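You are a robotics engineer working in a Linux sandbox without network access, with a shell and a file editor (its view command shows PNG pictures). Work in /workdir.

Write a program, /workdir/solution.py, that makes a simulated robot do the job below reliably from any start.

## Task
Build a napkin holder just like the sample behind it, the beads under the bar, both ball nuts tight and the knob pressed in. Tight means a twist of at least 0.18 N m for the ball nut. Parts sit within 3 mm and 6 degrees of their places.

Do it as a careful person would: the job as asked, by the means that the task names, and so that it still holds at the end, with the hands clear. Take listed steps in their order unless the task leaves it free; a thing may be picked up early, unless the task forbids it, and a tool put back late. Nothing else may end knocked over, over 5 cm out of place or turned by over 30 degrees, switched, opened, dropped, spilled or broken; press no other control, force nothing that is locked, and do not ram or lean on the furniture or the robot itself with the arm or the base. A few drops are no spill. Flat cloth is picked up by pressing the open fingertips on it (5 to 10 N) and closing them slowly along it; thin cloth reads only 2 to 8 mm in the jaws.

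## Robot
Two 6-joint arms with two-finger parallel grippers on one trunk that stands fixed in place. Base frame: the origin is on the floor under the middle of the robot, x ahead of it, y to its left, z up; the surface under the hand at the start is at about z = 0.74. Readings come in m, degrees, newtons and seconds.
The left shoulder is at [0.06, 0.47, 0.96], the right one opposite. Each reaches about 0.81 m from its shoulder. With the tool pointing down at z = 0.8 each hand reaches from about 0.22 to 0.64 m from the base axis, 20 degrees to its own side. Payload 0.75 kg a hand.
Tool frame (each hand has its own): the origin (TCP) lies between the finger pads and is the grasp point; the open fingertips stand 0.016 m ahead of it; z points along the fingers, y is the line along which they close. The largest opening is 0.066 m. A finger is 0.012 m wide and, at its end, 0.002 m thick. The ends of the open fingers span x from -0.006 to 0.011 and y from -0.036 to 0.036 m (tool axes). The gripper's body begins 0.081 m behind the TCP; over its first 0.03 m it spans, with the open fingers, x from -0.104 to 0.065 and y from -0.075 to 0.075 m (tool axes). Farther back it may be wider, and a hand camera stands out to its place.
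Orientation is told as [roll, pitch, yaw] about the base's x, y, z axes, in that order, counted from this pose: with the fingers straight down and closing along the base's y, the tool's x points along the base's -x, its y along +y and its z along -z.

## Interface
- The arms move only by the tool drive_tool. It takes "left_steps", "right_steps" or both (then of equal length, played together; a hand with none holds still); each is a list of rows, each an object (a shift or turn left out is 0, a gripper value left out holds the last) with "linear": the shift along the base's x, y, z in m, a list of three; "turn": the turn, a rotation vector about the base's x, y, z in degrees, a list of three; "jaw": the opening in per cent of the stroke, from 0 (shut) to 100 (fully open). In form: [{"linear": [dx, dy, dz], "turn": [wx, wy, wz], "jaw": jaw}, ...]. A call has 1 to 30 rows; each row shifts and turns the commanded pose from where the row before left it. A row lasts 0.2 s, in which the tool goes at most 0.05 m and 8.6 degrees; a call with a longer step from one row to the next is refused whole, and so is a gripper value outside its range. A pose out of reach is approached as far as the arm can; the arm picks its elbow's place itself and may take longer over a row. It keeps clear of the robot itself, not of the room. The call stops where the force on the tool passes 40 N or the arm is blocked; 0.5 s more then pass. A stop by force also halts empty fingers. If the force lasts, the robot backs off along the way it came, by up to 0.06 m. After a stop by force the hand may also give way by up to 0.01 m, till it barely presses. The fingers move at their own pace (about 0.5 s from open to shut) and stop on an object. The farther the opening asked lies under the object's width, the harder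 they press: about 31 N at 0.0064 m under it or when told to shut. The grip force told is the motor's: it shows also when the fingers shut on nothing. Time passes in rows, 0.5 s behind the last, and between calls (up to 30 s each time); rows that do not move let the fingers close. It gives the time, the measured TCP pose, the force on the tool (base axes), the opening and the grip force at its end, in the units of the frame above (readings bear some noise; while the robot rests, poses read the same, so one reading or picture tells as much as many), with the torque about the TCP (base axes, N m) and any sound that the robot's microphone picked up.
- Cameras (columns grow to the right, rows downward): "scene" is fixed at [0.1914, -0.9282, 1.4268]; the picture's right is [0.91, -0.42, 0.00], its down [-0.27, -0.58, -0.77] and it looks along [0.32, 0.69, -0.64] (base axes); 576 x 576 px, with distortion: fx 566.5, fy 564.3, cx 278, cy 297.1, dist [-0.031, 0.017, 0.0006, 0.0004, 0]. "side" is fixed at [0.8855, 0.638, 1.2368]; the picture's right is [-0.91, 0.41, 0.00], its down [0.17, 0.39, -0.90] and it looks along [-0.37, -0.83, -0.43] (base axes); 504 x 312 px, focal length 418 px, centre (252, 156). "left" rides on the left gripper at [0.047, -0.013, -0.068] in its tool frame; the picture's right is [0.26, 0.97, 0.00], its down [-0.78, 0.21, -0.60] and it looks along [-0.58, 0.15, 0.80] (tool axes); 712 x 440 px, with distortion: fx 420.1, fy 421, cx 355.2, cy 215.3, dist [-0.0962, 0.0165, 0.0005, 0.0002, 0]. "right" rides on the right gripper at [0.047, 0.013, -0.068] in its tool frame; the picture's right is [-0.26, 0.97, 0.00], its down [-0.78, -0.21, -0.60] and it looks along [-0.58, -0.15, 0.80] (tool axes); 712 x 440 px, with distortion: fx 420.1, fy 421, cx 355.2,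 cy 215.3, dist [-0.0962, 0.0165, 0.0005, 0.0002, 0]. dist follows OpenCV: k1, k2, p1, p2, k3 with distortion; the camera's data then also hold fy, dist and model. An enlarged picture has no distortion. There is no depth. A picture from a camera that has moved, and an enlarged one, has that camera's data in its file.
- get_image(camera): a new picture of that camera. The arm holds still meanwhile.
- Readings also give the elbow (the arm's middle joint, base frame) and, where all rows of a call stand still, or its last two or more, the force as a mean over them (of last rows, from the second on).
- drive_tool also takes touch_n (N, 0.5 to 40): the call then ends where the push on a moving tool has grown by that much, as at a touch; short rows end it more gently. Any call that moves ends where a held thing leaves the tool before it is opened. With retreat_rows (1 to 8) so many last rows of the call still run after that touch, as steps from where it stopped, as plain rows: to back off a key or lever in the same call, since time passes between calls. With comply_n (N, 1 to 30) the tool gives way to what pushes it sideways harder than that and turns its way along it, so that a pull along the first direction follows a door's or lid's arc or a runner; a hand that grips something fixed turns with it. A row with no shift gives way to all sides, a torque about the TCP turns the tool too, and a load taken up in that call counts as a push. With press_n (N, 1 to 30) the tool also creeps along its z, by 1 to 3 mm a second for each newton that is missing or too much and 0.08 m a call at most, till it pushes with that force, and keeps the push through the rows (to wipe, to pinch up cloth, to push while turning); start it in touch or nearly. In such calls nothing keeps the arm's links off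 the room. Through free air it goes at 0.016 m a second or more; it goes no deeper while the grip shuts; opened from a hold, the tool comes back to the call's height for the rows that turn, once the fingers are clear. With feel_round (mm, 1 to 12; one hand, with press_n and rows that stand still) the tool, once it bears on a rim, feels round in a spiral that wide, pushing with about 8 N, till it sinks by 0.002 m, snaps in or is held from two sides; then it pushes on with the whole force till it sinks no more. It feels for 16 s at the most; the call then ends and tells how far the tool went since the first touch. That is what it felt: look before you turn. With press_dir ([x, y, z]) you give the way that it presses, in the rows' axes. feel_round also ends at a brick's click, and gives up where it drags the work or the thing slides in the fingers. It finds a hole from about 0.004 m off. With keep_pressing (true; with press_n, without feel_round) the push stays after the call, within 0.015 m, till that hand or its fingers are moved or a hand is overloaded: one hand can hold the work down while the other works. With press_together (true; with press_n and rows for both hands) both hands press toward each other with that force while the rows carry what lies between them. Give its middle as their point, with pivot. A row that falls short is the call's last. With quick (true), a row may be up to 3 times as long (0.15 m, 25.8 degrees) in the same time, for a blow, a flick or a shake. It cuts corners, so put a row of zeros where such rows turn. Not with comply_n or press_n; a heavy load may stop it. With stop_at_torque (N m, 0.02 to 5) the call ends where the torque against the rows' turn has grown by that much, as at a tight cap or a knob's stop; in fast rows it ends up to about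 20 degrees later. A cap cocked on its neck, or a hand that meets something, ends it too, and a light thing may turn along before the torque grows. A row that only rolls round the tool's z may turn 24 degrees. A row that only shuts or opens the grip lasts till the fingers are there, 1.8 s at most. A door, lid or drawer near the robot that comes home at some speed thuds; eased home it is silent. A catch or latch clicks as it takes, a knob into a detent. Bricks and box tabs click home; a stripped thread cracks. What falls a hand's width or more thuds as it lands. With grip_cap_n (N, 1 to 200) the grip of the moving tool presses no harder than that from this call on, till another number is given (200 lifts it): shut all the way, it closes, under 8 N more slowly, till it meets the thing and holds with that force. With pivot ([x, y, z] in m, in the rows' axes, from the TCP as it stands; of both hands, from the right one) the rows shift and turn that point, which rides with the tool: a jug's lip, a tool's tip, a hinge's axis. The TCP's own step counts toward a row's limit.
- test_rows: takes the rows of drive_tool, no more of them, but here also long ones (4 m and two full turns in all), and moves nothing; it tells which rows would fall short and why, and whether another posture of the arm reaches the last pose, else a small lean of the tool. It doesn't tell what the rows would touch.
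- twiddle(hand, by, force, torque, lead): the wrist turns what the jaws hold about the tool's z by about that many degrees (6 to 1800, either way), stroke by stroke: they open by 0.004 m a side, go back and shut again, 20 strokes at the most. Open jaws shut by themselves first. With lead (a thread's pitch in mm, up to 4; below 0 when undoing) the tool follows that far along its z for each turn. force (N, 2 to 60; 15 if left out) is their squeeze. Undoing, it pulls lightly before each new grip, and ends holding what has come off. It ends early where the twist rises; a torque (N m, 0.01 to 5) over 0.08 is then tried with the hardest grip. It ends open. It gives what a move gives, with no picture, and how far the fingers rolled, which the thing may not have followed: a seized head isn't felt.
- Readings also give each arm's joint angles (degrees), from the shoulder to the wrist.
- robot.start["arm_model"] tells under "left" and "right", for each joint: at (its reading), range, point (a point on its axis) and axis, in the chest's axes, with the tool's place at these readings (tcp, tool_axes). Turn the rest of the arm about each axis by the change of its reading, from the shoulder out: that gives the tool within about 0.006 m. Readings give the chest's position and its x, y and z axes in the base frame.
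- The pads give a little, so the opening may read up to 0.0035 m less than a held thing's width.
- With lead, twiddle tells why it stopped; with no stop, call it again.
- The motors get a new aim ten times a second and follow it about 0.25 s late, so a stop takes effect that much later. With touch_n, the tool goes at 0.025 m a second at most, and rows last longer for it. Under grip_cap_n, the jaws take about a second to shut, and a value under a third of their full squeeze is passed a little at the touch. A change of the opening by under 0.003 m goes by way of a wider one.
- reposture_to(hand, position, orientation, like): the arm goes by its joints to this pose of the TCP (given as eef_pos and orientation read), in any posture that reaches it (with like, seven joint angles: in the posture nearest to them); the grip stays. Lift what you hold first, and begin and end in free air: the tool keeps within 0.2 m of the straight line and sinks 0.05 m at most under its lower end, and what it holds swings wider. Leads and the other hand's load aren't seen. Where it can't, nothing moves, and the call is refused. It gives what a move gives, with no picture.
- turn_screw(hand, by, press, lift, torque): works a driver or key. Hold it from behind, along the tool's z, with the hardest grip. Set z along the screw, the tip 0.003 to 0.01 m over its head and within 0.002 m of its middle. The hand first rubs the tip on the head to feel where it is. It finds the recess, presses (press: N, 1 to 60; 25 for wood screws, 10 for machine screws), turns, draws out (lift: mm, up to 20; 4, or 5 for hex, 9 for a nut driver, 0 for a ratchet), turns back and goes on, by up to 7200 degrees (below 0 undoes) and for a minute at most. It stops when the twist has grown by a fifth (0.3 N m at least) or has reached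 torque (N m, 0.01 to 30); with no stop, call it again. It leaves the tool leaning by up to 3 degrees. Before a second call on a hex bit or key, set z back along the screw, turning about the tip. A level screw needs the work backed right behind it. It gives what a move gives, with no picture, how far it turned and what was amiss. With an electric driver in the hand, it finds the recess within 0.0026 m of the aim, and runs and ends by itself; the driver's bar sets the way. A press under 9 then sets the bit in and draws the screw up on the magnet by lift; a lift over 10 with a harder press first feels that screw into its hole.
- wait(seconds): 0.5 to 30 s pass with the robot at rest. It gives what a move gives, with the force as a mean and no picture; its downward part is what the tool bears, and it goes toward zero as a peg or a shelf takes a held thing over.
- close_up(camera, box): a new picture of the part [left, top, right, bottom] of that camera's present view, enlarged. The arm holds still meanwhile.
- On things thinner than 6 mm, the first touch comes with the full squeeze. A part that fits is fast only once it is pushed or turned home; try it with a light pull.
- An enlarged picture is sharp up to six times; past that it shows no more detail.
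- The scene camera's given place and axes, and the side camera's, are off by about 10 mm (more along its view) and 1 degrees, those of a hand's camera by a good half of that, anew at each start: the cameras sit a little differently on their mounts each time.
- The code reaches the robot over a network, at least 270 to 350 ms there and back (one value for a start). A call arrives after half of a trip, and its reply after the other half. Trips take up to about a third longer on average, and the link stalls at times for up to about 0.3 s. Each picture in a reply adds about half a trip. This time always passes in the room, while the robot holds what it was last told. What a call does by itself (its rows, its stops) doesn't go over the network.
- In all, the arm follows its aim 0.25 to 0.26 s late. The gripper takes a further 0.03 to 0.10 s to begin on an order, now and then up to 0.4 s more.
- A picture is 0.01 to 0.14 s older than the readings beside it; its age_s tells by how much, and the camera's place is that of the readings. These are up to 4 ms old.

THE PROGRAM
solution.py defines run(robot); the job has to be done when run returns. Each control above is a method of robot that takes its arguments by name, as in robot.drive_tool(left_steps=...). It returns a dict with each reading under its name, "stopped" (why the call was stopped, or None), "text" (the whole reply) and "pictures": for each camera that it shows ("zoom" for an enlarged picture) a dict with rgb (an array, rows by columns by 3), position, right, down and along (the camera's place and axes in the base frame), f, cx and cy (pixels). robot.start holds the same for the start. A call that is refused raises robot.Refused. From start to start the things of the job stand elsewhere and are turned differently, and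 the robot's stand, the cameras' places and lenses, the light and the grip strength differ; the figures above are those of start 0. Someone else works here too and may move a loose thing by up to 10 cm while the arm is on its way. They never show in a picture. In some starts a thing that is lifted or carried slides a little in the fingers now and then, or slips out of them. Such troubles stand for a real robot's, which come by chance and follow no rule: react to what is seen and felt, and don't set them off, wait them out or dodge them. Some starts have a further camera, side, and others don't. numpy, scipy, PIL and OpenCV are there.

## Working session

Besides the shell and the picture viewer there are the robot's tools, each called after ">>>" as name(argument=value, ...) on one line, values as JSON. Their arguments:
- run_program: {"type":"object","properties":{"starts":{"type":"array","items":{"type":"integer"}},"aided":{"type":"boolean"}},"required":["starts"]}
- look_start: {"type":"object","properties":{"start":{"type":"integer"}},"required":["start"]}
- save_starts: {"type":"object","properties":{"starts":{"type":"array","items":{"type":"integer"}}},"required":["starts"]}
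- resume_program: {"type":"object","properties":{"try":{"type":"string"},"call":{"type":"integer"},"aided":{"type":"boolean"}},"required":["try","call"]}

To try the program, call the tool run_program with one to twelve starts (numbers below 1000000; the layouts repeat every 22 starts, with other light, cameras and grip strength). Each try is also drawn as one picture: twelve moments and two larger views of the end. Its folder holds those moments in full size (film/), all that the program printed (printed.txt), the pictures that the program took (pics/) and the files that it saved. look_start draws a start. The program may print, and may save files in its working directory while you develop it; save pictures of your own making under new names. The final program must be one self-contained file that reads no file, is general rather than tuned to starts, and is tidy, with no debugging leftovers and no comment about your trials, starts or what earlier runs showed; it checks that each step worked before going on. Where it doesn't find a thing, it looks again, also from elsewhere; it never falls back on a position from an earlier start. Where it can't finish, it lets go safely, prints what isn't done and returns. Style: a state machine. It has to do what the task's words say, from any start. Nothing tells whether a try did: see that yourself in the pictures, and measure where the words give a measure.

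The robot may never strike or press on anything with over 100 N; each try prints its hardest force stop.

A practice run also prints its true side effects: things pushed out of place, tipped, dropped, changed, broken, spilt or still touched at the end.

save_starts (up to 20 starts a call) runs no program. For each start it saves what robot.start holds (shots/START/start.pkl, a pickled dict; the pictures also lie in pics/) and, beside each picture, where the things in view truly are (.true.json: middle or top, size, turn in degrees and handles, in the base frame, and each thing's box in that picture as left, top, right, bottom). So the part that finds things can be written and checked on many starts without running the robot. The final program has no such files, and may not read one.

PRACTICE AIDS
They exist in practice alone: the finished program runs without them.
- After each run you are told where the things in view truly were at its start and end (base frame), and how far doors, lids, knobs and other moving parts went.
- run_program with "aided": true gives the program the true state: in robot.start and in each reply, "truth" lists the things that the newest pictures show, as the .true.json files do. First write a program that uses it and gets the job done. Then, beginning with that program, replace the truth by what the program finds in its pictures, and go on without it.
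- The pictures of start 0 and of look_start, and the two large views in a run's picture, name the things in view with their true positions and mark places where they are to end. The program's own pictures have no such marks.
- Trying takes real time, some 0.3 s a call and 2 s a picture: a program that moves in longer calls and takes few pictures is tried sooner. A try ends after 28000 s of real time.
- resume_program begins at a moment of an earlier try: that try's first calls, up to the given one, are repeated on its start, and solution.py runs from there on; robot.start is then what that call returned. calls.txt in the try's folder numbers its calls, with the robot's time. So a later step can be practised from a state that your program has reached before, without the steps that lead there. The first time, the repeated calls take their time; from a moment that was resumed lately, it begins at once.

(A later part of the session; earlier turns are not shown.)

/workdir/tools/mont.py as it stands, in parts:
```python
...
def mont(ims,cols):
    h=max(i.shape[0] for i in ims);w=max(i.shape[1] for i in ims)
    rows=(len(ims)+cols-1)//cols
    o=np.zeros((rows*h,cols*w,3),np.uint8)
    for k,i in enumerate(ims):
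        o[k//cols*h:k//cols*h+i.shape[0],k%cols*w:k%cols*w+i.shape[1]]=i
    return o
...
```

View /workdir/runs/031_start8810/film.png

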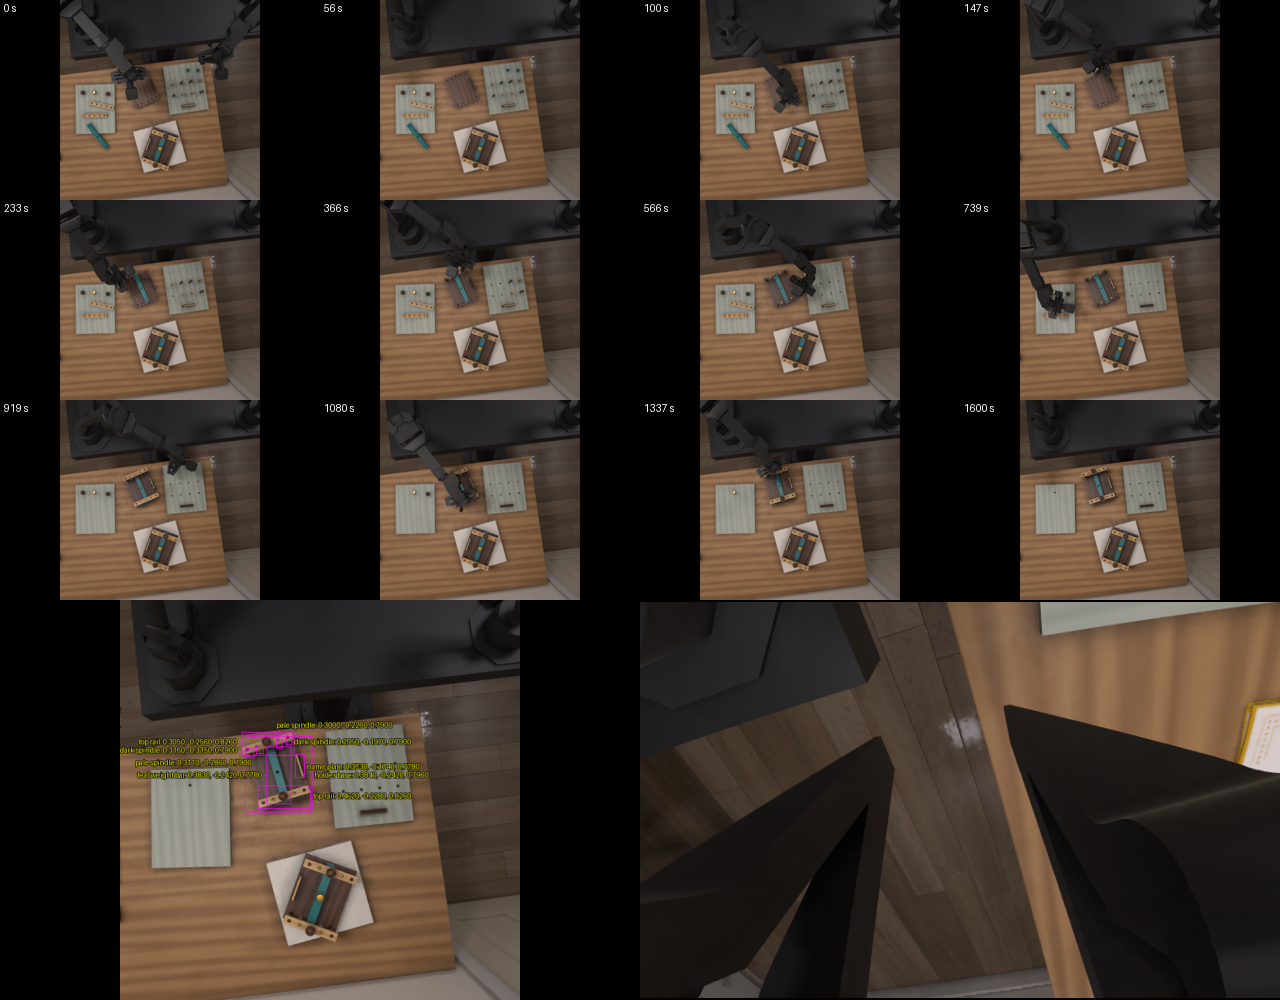

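View /workdir/runs/031_start8802/film.png

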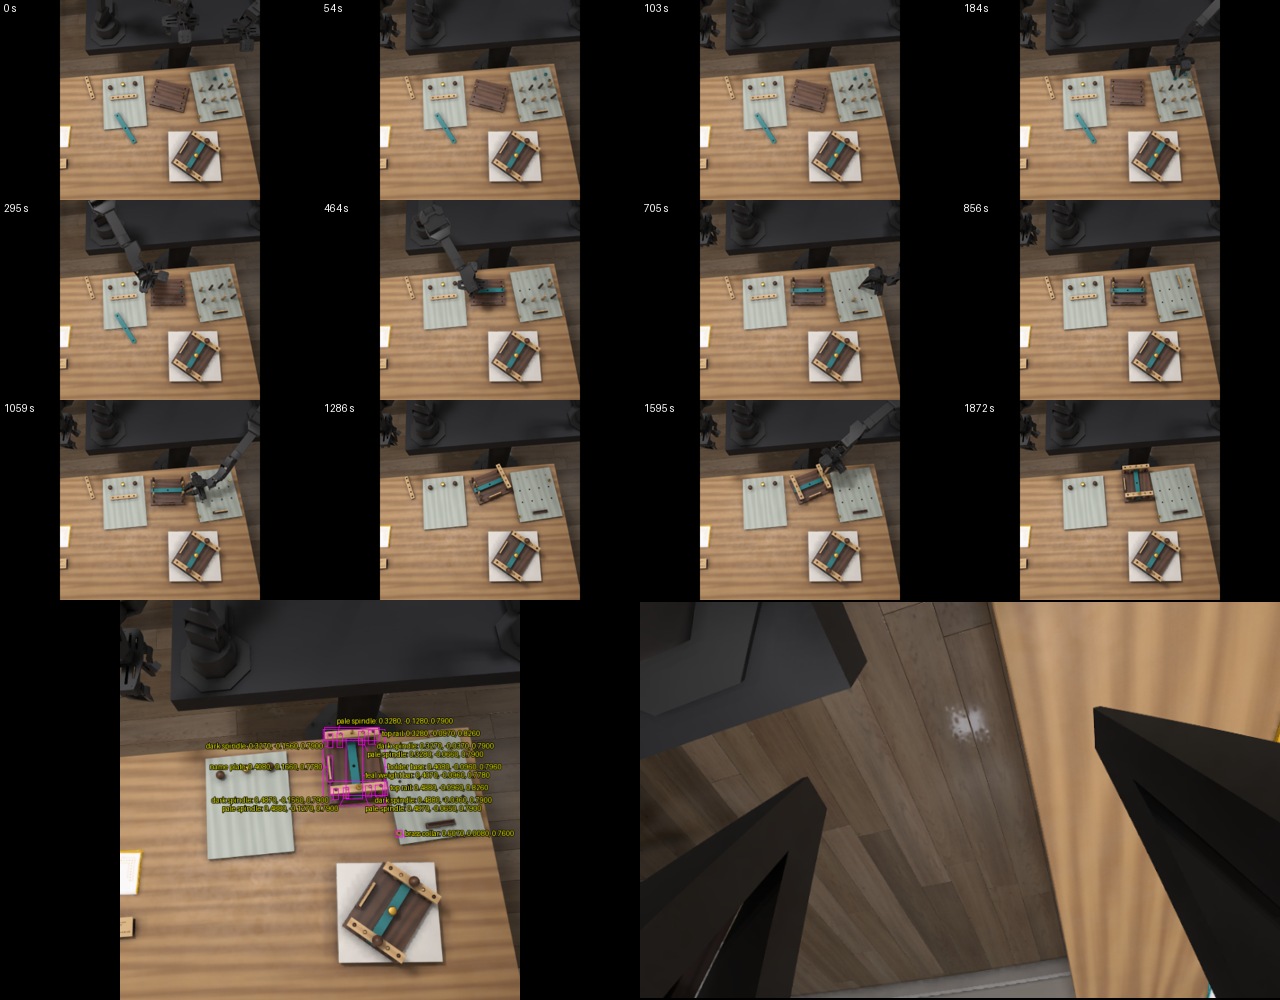

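```bash
cd /workdir; ls runs/031_start8810/pics | grep png | tail -n 22 | tr '\n' ' '; cat tools/mont.py; cat runs/031_start8810/printed.txt; sed -n 1,12p runs/031_start8810/calls.txt
```

```text
742_right.png 747_right.png 752_right.png 758_right.png 763_right.png 768_right.png 783_right.png 786_right.png 794_right.png 796_right.png 803_right.png 808_right.png 814_right.png 822_right.png 829_right.png 835_right.png 841_right.png 848_right.png 856_right.png 863_right.png 875_right.png 882_right.png import pickle,sys,numpy as np,cv2
def mont(ims,cols):
    h=max(i.shape[0] for i in ims);w=max(i.shape[1] for i in ims)
    rows=(len(ims)+cols-1)//cols
    o=np.zeros((rows*h,cols*w,3),np.uint8)
    for k,i in enumerate(ims):
        o[k//cols*h:k//cols*h+i.shape[0],k%cols*w:k%cols*w+i.shape[1]]=i
    return o
if __name__=='__main__':
    for g in range(4):
        ims=[]
        for s in range(g*6,g*6+6):
            p=pickle.load(open(f'shots/{s}/start.pkl','rb'))
            im=p['pictures']['scene']['rgb'][:,:,::-1].copy()
            cv2.putText(im,str(s)+(' side' if 'side' in p['pictures'] else ''),(5,25),0,0.8,(0,255,255),2)
            ims.append(im)
        cv2.imwrite(f'view/scene{g}.png',mont(ims,3))
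a ball nut has withstood 0.227 N m
a ball nut has withstood 0.214 N m
the knob does not go in
Not done: knob
1 4.3 s drive_tool
2 8.4 s drive_tool
3 8.7 s get_image
4 16.4 s drive_tool
5 16.8 s get_image
6 20.4 s drive_tool
7 20.8 s get_image
8 26.1 s drive_tool
9 26.4 s get_image
10 29.8 s drive_tool
11 30.1 s get_image
12 34.1 s drive_tool
```

```bash
cd /workdir/tools; python3 - <<'E'
import cv2,numpy as np
from mont import mont
ims=[]
for n in (786,794,796,803,814,829,848,875,882):
    im=cv2.imread('/workdir/runs/031_start8810/pics/%03d_right.png'%n)
    im=(255*(im/255.)**0.6).astype(np.uint8)
    im=cv2.resize(im,None,fx=0.85,fy=0.85)
    cv2.putText(im,str(n),(5,25),0,0.8,(0,255,255),2); ims.append(im)
cv2.imwrite('/workdir/view/out.png',mont(ims,3))
E
```

```text
(no output)
```

View /workdir/view/out.png

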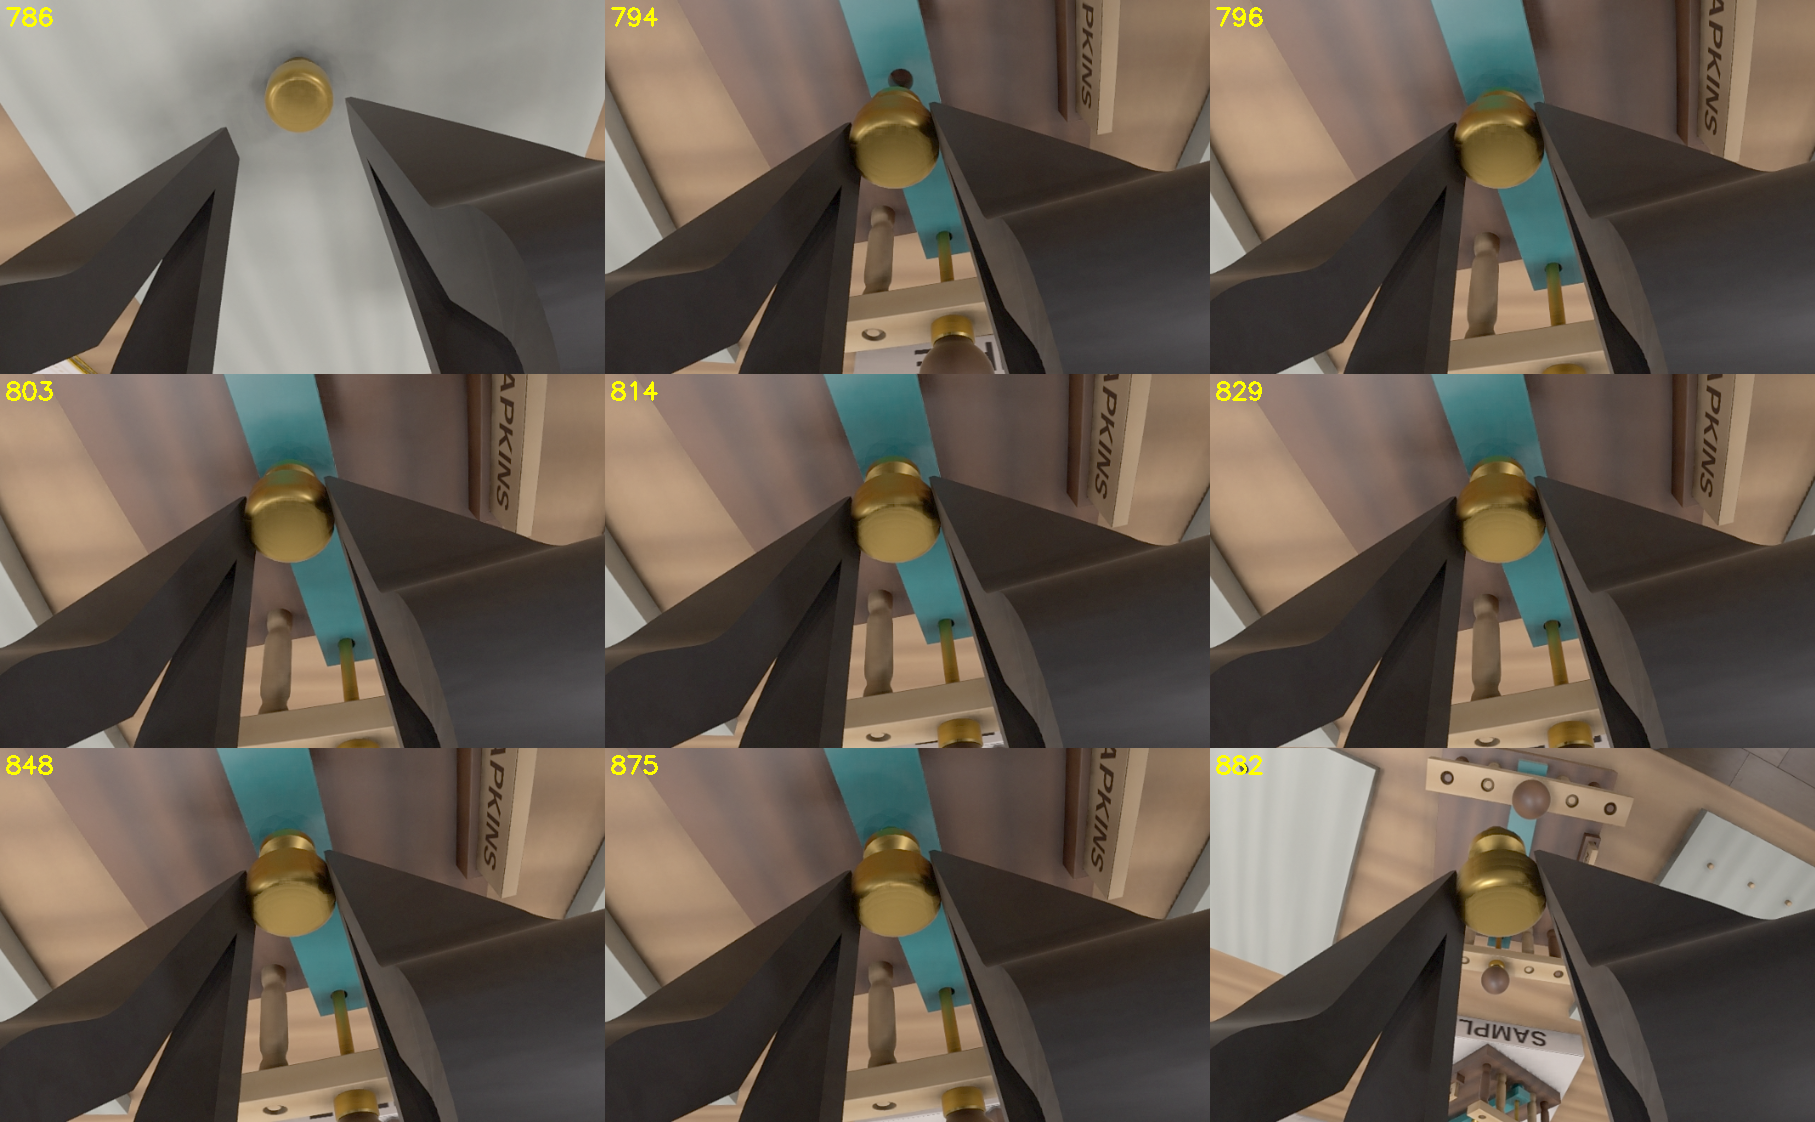

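```bash
cd /workdir; ls; wc -l src/*; cat src/l_job.py
```

```text
bak
exp
pics
runs
shots
solution.py
src
start0
tools
view
   172 src/a_geometry.py
   489 src/b_vision.py
   128 src/c_shapes.py
    73 src/d_calibration.py
   153 src/dev_log.py
   250 src/e_arm.py
   156 src/f_kit.py
   206 src/g_world.py
   126 src/h_finding.py
   327 src/i_eyes.py
   366 src/j_planner.py
   494 src/k_hands.py
   341 src/l_job.py
  3281 total


# ---------------------------------------------------------------- the job

PATIENCE = 9        # how many troubles in a row are borne before the job is given up
STAMINA = 150       # how many states may pass without a further part being in place
PULLS = 20          # how often the base is drawn or its way cleared, at the most


class Job:
    """The state machine: each state is a method that returns the next one."""

    def __init__(self, robot):
        self.robot, self.belief = robot, Belief()
        self.arms = [Arm(robot, self.belief, hand) for hand in ("left", "right")]
        self.world = World(self.belief)
        self.eyes = Eyes(robot, self.belief, self.world)
        self.planner = Planner(self.world, self.arms)
        self.hands = Hands(self.world, self.eyes, self.planner)
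        self.move = self.seat = self.arm = self.way = None
        self.troubles = self.idle = self.progress = self.pulls = 0
        self.awkward, self.doubts = [], []
        self.makeshift = False      # whether the base has had to be drawn for the sake of a single seat

    def run(self, state):
        while state:
            self.idle += 1
            state = self.leave if self.idle > STAMINA else state
            try:
                note_state(self, state)  #dbg
                state = state()
            except (Trouble, self.robot.Refused) as trouble:
                print(trouble)
                log("TROUBLE", trouble)  #dbg
                self.troubles += 1
                state = None if state == self.leave else self.recover if self.troubles < PATIENCE else self.leave

    # getting one's bearings

    def survey(self):
        """Take the arms out of the way and find the fixtures."""
        world, eyes = self.world, self.eyes
        for arm in self.arms:
            eyes.learn_mount(arm, None if self.troubles else self.robot.start["pictures"][arm.hand])
            self.hands.park(arm)
        views = eyes.scene_views(WORK if self.troubles else None)
        for fixture in (world.sample, world.rack, world.tray, world.base):
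            eyes.align(views)
            if not eyes.find_fixture(fixture, views, eyes.scene_camera, ["scene"]):
                raise Trouble(f"the {fixture.name} was not found")
            eyes.balance("scene", views[0], fixture)
        return self.calibrate

    def calibrate(self):
        """Let each hand see the fixtures from several sides, which tells the arm's errors and their exact places."""
        world = self.world
        for arm in [arm for arm in self.arms if arm.held] or self.arms[::-1]:
            side = -math.copysign(1, arm.shoulder[1])
            own = min(world.rack, world.tray, key=lambda fixture: norm(fixture.T[:3, 3] - arm.shoulder))
            for fixture, distance, turn, slope in ((world.base, 0.38, 0, 25), (world.base, 0.32, 70, 20),
                                                   (world.base, 0.32, -60, 30), (own, 0.34, 0, 15)):
                self.hands.view(arm, fixture.T[:3, 3], distance, turn * side, slope)
        log("CASTS", *[(c, len(v), self.eyes.cast(c)) for c, v in self.eyes.casts.items()])  #dbg
        if any(arm.held for arm in self.arms):
            return self.choose
        return self.take_stock if world.parts else self.read_sample

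    def read_sample(self):
        """See in the sample which spindles are to be dark and which pale; a hidden one is like its fellow in the other row."""
        target, seen = self.world.sample.T[:3, 3] + UP * 0.05, []
        for arm in self.arms:
            self.hands.park(arm)
        closer = (self.hands.view(arm, target, distance, turn, 50)
                  for distance, turn, arm in itertools.product((0.32, 0.44, 0.56), (40, -40), self.arms))
        for view in filter(None, itertools.chain([self.eyes.scene_close_up(target)], closer)):
            seen.append(self.eyes.sample_woods(view))
            woods = np.ma.masked_invalid(seen).mean(0).filled(math.nan)
            woods = np.where(np.isnan(woods), np.roll(woods, 4), woods)
            dark, pale = np.sort(woods)[3:5]
            log("PATTERN", (woods > dark).astype(int), woods)  #dbg
            if np.isfinite(woods).all() and pale > dark + 0.35 - 0.05 * self.troubles:
                self.world.lay_out([SPINDLES[int(wood > dark)] for wood in woods])
                return self.take_stock
        raise Trouble("the sample's spindles cannot be made out")

    def take_stock(self):
        """Make sure from the scene camera of where the fixtures and the loose parts are, and find those that are not there."""
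        world, eyes = self.world, self.eyes
        for arm in self.arms:
            self.hands.park(arm)
        views = eyes.scene_views(WORK)
        for fixture in world.fixtures[:3]:
            before = fixture.T
            if not eyes.confirm(fixture, views) and eyes.find_fixture(fixture, views, eyes.scene_camera, ["scene"]):
                if norm(difference(fixture.T, before) * vec(1, 1, 1, 0.1, 0.1, 0.1)) > 0.005:
                    return self.calibrate
            eyes.align(views)
        eyes.find_parts(views, [part for part in world.parts if not part.arm and not part.done], 0.07)
        eyes.review(views)
        return self.choose

    def search(self):
        """Look with the hands' cameras for the parts that are nowhere to be seen."""
        world, eyes = self.world, self.eyes
        missing = world.missing
        places = [part.last_seen for part in missing if part.last_seen is not None]
        places += [fixture.T[:3, 3] for fixture in (world.rack, world.base, world.tray)]
        grid = [vec(x, y, TRAY_Z) for x in (0.3, 0.47, 0.64) for y in np.arange(-0.66, 0.45, 0.18)]
        eyes.refuted.clear()
        for place in places + sorted(grid, key=lambda point: norm(point - places[0])):
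            view = self.hands.view(self.hands.nearest(place), vec(*place[:2], TRAY_Z), 0.3, (0, 50, -50)[self.troubles % 3])
            if view:
                eyes.find_seated(view, missing, world.stage)
                eyes.find_parts([view], [part for part in missing if part.local is None], 0.2, around(place, 0.18))
            if not world.missing:
                return self.choose
        for part in missing:
            part.sought = True
        if world.missing:
            for part in world.things(*world.fixtures):
                if not part.seat and part.kind.tint is world.missing[0].kind.tint:
                    part.move(None)
            self.troubles += PATIENCE // 3
            raise Trouble(f"a {world.missing[0].kind.name} is nowhere to be seen")
        return self.choose

    def recover(self):
        """Get one's bearings again after a trouble. A part in hand stays over the table, and is to be taken anew."""
        world, eyes = self.world, self.eyes
        for arm in self.arms:
            arm.planned = arm.q
        if not world.parts:
            return self.survey
        fixture = self.seat.fixture if self.seat else world.base
        arm = self.hands.nearest(fixture.T[:3, 3])
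        if not arm.held:
            return self.take_stock
        for turn in (0, 45, -45):
            view = self.hands.view(arm, fixture.T[:3, 3], 0.36, turn)
            if view and fixture in view.marks:
                arm.held.failed.append((arm, arm.held.grasp))
                arm.held.grasp = Grasp(arm.held.grasp.T, min(arm.held.grasp.width, arm.width + 0.002), fitting=False)
                return self.choose
            if view and eyes.find_fixture(fixture, [view], arm.camera_function(arm.q), arm.names, around(fixture.T[:3, 3], 0.1)):
                return self.calibrate
        return self.take_stock

    # the work

    def choose(self):
        """Decide what to do next."""
        world, planner = self.world, self.planner
        done = sum(seat.done for seat in world.seats)
        if done > self.progress:
            for seat in world.seats:
                seat.done &= not (self.troubles and seat.kind is PLATE)     # nothing holds it, so it may have been disturbed
            self.progress, self.troubles, self.idle = done, 0, 0
        if not world.stage:
            return self.leave
        held = next((arm.held for arm in self.arms if arm.held), None)
        if not held and world.missing:
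            return self.search
        if not held and not any(seat.part for seat in world.stage):
            self.way = self.pulls < PULLS and not self.makeshift and planner.pulls(planner.unhandiness, 1.2 + 0.4 * self.pulls)
            if self.way:
                return self.shift_base
            self.awkward = [] if done else planner.stranded()
            if self.awkward:
                return self.loosen
        for seat in sorted(world.stage, key=planner.urgency):
            self.seat, self.arm = seat, None
            if seat.part and seat.part.kind is seat.kind and not held:
                return self.screw if seat.kind is NUT and not seat.fast else self.check
            self.move = None if seat.part or held and held.kind is not seat.kind else planner.route(seat)
            if self.move:
                log("MOVE", seat.kind.name, self.move.arm.hand, "%.1f/%.1f" % (self.move.effort, self.move.cost), self.move.final,  #dbg
                    self.move.part.T[:3, 3], self.move.spot[:3, 3])  #dbg
                return self.carry if held else self.pick
        log("NO ROUTE", world.stage[0].kind.name)  #dbg
        if held:
            self.move = planner.stow(held)
            return self.carry if self.move else self.leave
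        self.way = self.pulls < PULLS and planner.pulls(planner.shortfall, 0.2)
        if self.way:
            self.makeshift = True
            return self.shift_base
        self.awkward = [part for part in world.parts if not part.done and part.shoves < SHOVES
                        and any(seat.kind is part.kind for seat in world.stage)]
        return self.loosen if self.awkward else self.leave

    def loosen(self):
        """Bring a part that lies awkwardly to where it can be taken: carry it there, or else draw it out."""
        world, planner = self.world, self.planner
        part = min(self.awkward, key=lambda part: part.shoves)
        part.shoves += 1
        self.seat = None
        self.move = planner.stow(part, lambda points: world.off_base(points) > 0.035)
        log("LOOSEN", part.kind.name, part.T[:3, 3], part.T[2, :3], self.move and self.move.effort)  #dbg
        if self.move and self.move.effort < AWKWARD:
            part.shoves += 2
            return self.pick
        drag = None if part.seat else planner.drag(part)
        if drag:
            log("DRAG", drag.arm.hand, "%.1f/%.1f" % (drag.effort, drag.cost), drag.shift * 1e3)  #dbg
            self.hands.drag(drag)
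        elif self.move:
            return self.pick
        else:
            part.shoves, part.stuck = part.shoves + 1, True
            view = self.hands.view(self.hands.nearest(part.T[:3, 3]), part.T[:3, 3], 0.2, (0, 60, -60)[part.shoves % 3])
            if view:
                self.hands.regard(view, part)
        return self.choose

    def shift_base(self):
        """Clear the way for the base, and draw it within reach."""
        world, pulls = self.world, self.way
        self.pulls, self.seat = self.pulls + 1, None
        outline = np.vstack([apply(T, BASE_AREA) for _, T in pulls])
        swept = cKDTree(outline[:, :2])
        log("PULLS", [int(r) for r, _ in pulls], difference(pulls[-1][1], world.base.T) * U6)  #dbg
        for part in world.things(*world.fixtures):
            points = apply(part.T, part.kind.bulk)
            if not part.seat and points[:, 2].min() < TABLE_Z + 0.012 and swept.query(points[:, :2])[0].min() < 0.012:
                self.move = self.planner.stow(part, lambda points: swept.query(points[..., :2])[0] > 0.03)
                if self.move:
                    return self.pick
        rod = pulls[0][0]
        arm = self.hands.pull(rod, [T for _, T in itertools.takewhile(lambda pull: pull[0] == rod, pulls[:5])])
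        view = self.hands.view(arm, world.base.T[:3, 3], 0.3, 0, 20)
        log("base", difference(world.base.T, pulls[-1][1]) * U6)  #dbg
        if not view or world.base not in view.marks:
            raise Trouble("the base is not where it was drawn")
        return self.choose

    def pick(self):
        return self.carry if self.hands.pick(self.move) else self.choose

    def carry(self):
        move = self.move
        self.arm, self.seat = move.arm, move.seat
        if not move.seat:
            self.hands.set_down(move.arm, move.spot)
            return self.choose
        if move.part.kind is NUT:
            self.hands.start_nut(move.arm, move.seat)
            return self.screw
        self.hands.put_in(move.arm, move.seat, move.final)
        return self.check if move.final else self.choose

    def screw(self):
        """Turn the nut, stroke by stroke, down its rod until it meets the collar; the last strokes are slower."""
        seat, hands = self.seat, self.hands
        self.arm = self.arm or hands.reach_nut(seat)
        for _ in range(16):
            hands.wind_back(self.arm, seat)
            if seat.snug:
                return self.tighten
            seat.snug = hands.stroke(self.arm, (11 if hands.height(seat.part, seat) < 0.0035 else 20) * DEG)
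        raise Trouble("the ball nut does not come down")

    def tighten(self):
        """Turn the nut on slowly until it withstands the full twist; if the fingers slip, they press down less."""
        seat, twists = self.seat, []
        for press in (6, 6, 3, 3, 0, 0):
            twists.append(self.hands.wrench(self.arm, press))
            seat.fast = twists[-1] >= TIGHT
            if seat.fast:
                print(f"a ball nut has withstood {twists[-1]:.3f} N m")
                return self.check
            if len(twists) > 1 and max(twists) < 0.04:
                seat.snug = False
                return self.screw
            self.hands.wind_back(self.arm, seat)
        self.doubts.append(f"a ball nut slips in the fingers at {max(twists):.2f} N m")
        seat.fast = True
        return self.check

    def check(self):
        """See that the part sits all the way down in its seat, if need be from several sides."""
        seat, part, hands = self.seat, self.seat.part, self.hands
        arm = self.arm or hands.nearest(seat.T[:3, 3])
        if self.arm:
            hands.rise(arm, 0.022)
        margin = 0.003 if seat.fast or seat.failures > 1 else 0.0016 if seat.push else 0.0022
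        heights, located = [], False
        for turn in [None] * bool(self.arm) + [0, 60, -60]:
            view = self.eyes.look(arm) if turn is None else hands.view(arm, seat.T[:3, 3], 0.22, turn, 35)
            if view and seat.fixture in view.marks:
                located = True
                if self.eyes.inspect(view, seat):
                    heights.append(hands.height(part, seat))
                    log("CHECK", seat.kind.name, "%.1f" % (heights[-1] * 1e3))  #dbg
                    if -0.003 < heights[-1] < margin:
                        seat.done = part.kind is not KNOB or seat.fast or seat.failures > 1
                        return self.choose if seat.done else self.press
                    if len(heights) > 1 and min(heights) > 0:
                        break
        if heights and max(heights) > 0:
            return self.press
        if located:
            part.lose()
        raise Trouble(f"the {seat.kind.name} is not in its place")

    def press(self):
        """Press home a part that stands too high, a long one on both its ends; if that does not help, put it in anew."""
        seat, part = self.seat, self.seat.part
        seat.failures += 1
        if seat.failures > 5 or part.kind is NUT:
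            self.doubts.append(f"a {part.kind.name} does not seem to sit all the way down")
            seat.done = True
            return self.choose
        if seat.failures == 3:
            part.move(part.T)
            return self.choose
        top = np.abs(part.T[2, :3]) @ part.kind.high
        for along in (-0.045, 0.045) if part.kind.length > 0.1 else (0.0,):
            self.arm = self.hands.poke(seat, apply(part.T, (along, 0, 0)) + UP * top)
        return self.check

    def leave(self):
        """Tell what is not done, put down what is in hand, and take the hands away."""
        undone = [seat.kind.name for seat in self.world.seats if not seat.done]
        if undone or not self.world.seats:
            print("Not done:", ", ".join(undone) or "the whole holder")
        elif not self.doubts:
            print("The holder is built.")
        for doubt in self.doubts:
            print("Not done:", doubt)
        for arm in self.arms:
            arm.planned = arm.q
            if arm.held:
                move = self.planner.stow(arm.held)
                self.hands.put_down(arm, move and move.spot)
        for arm in self.arms:
            self.hands.park(arm)


def run(robot):
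    job = Job(robot)
    job.run(job.survey)
```

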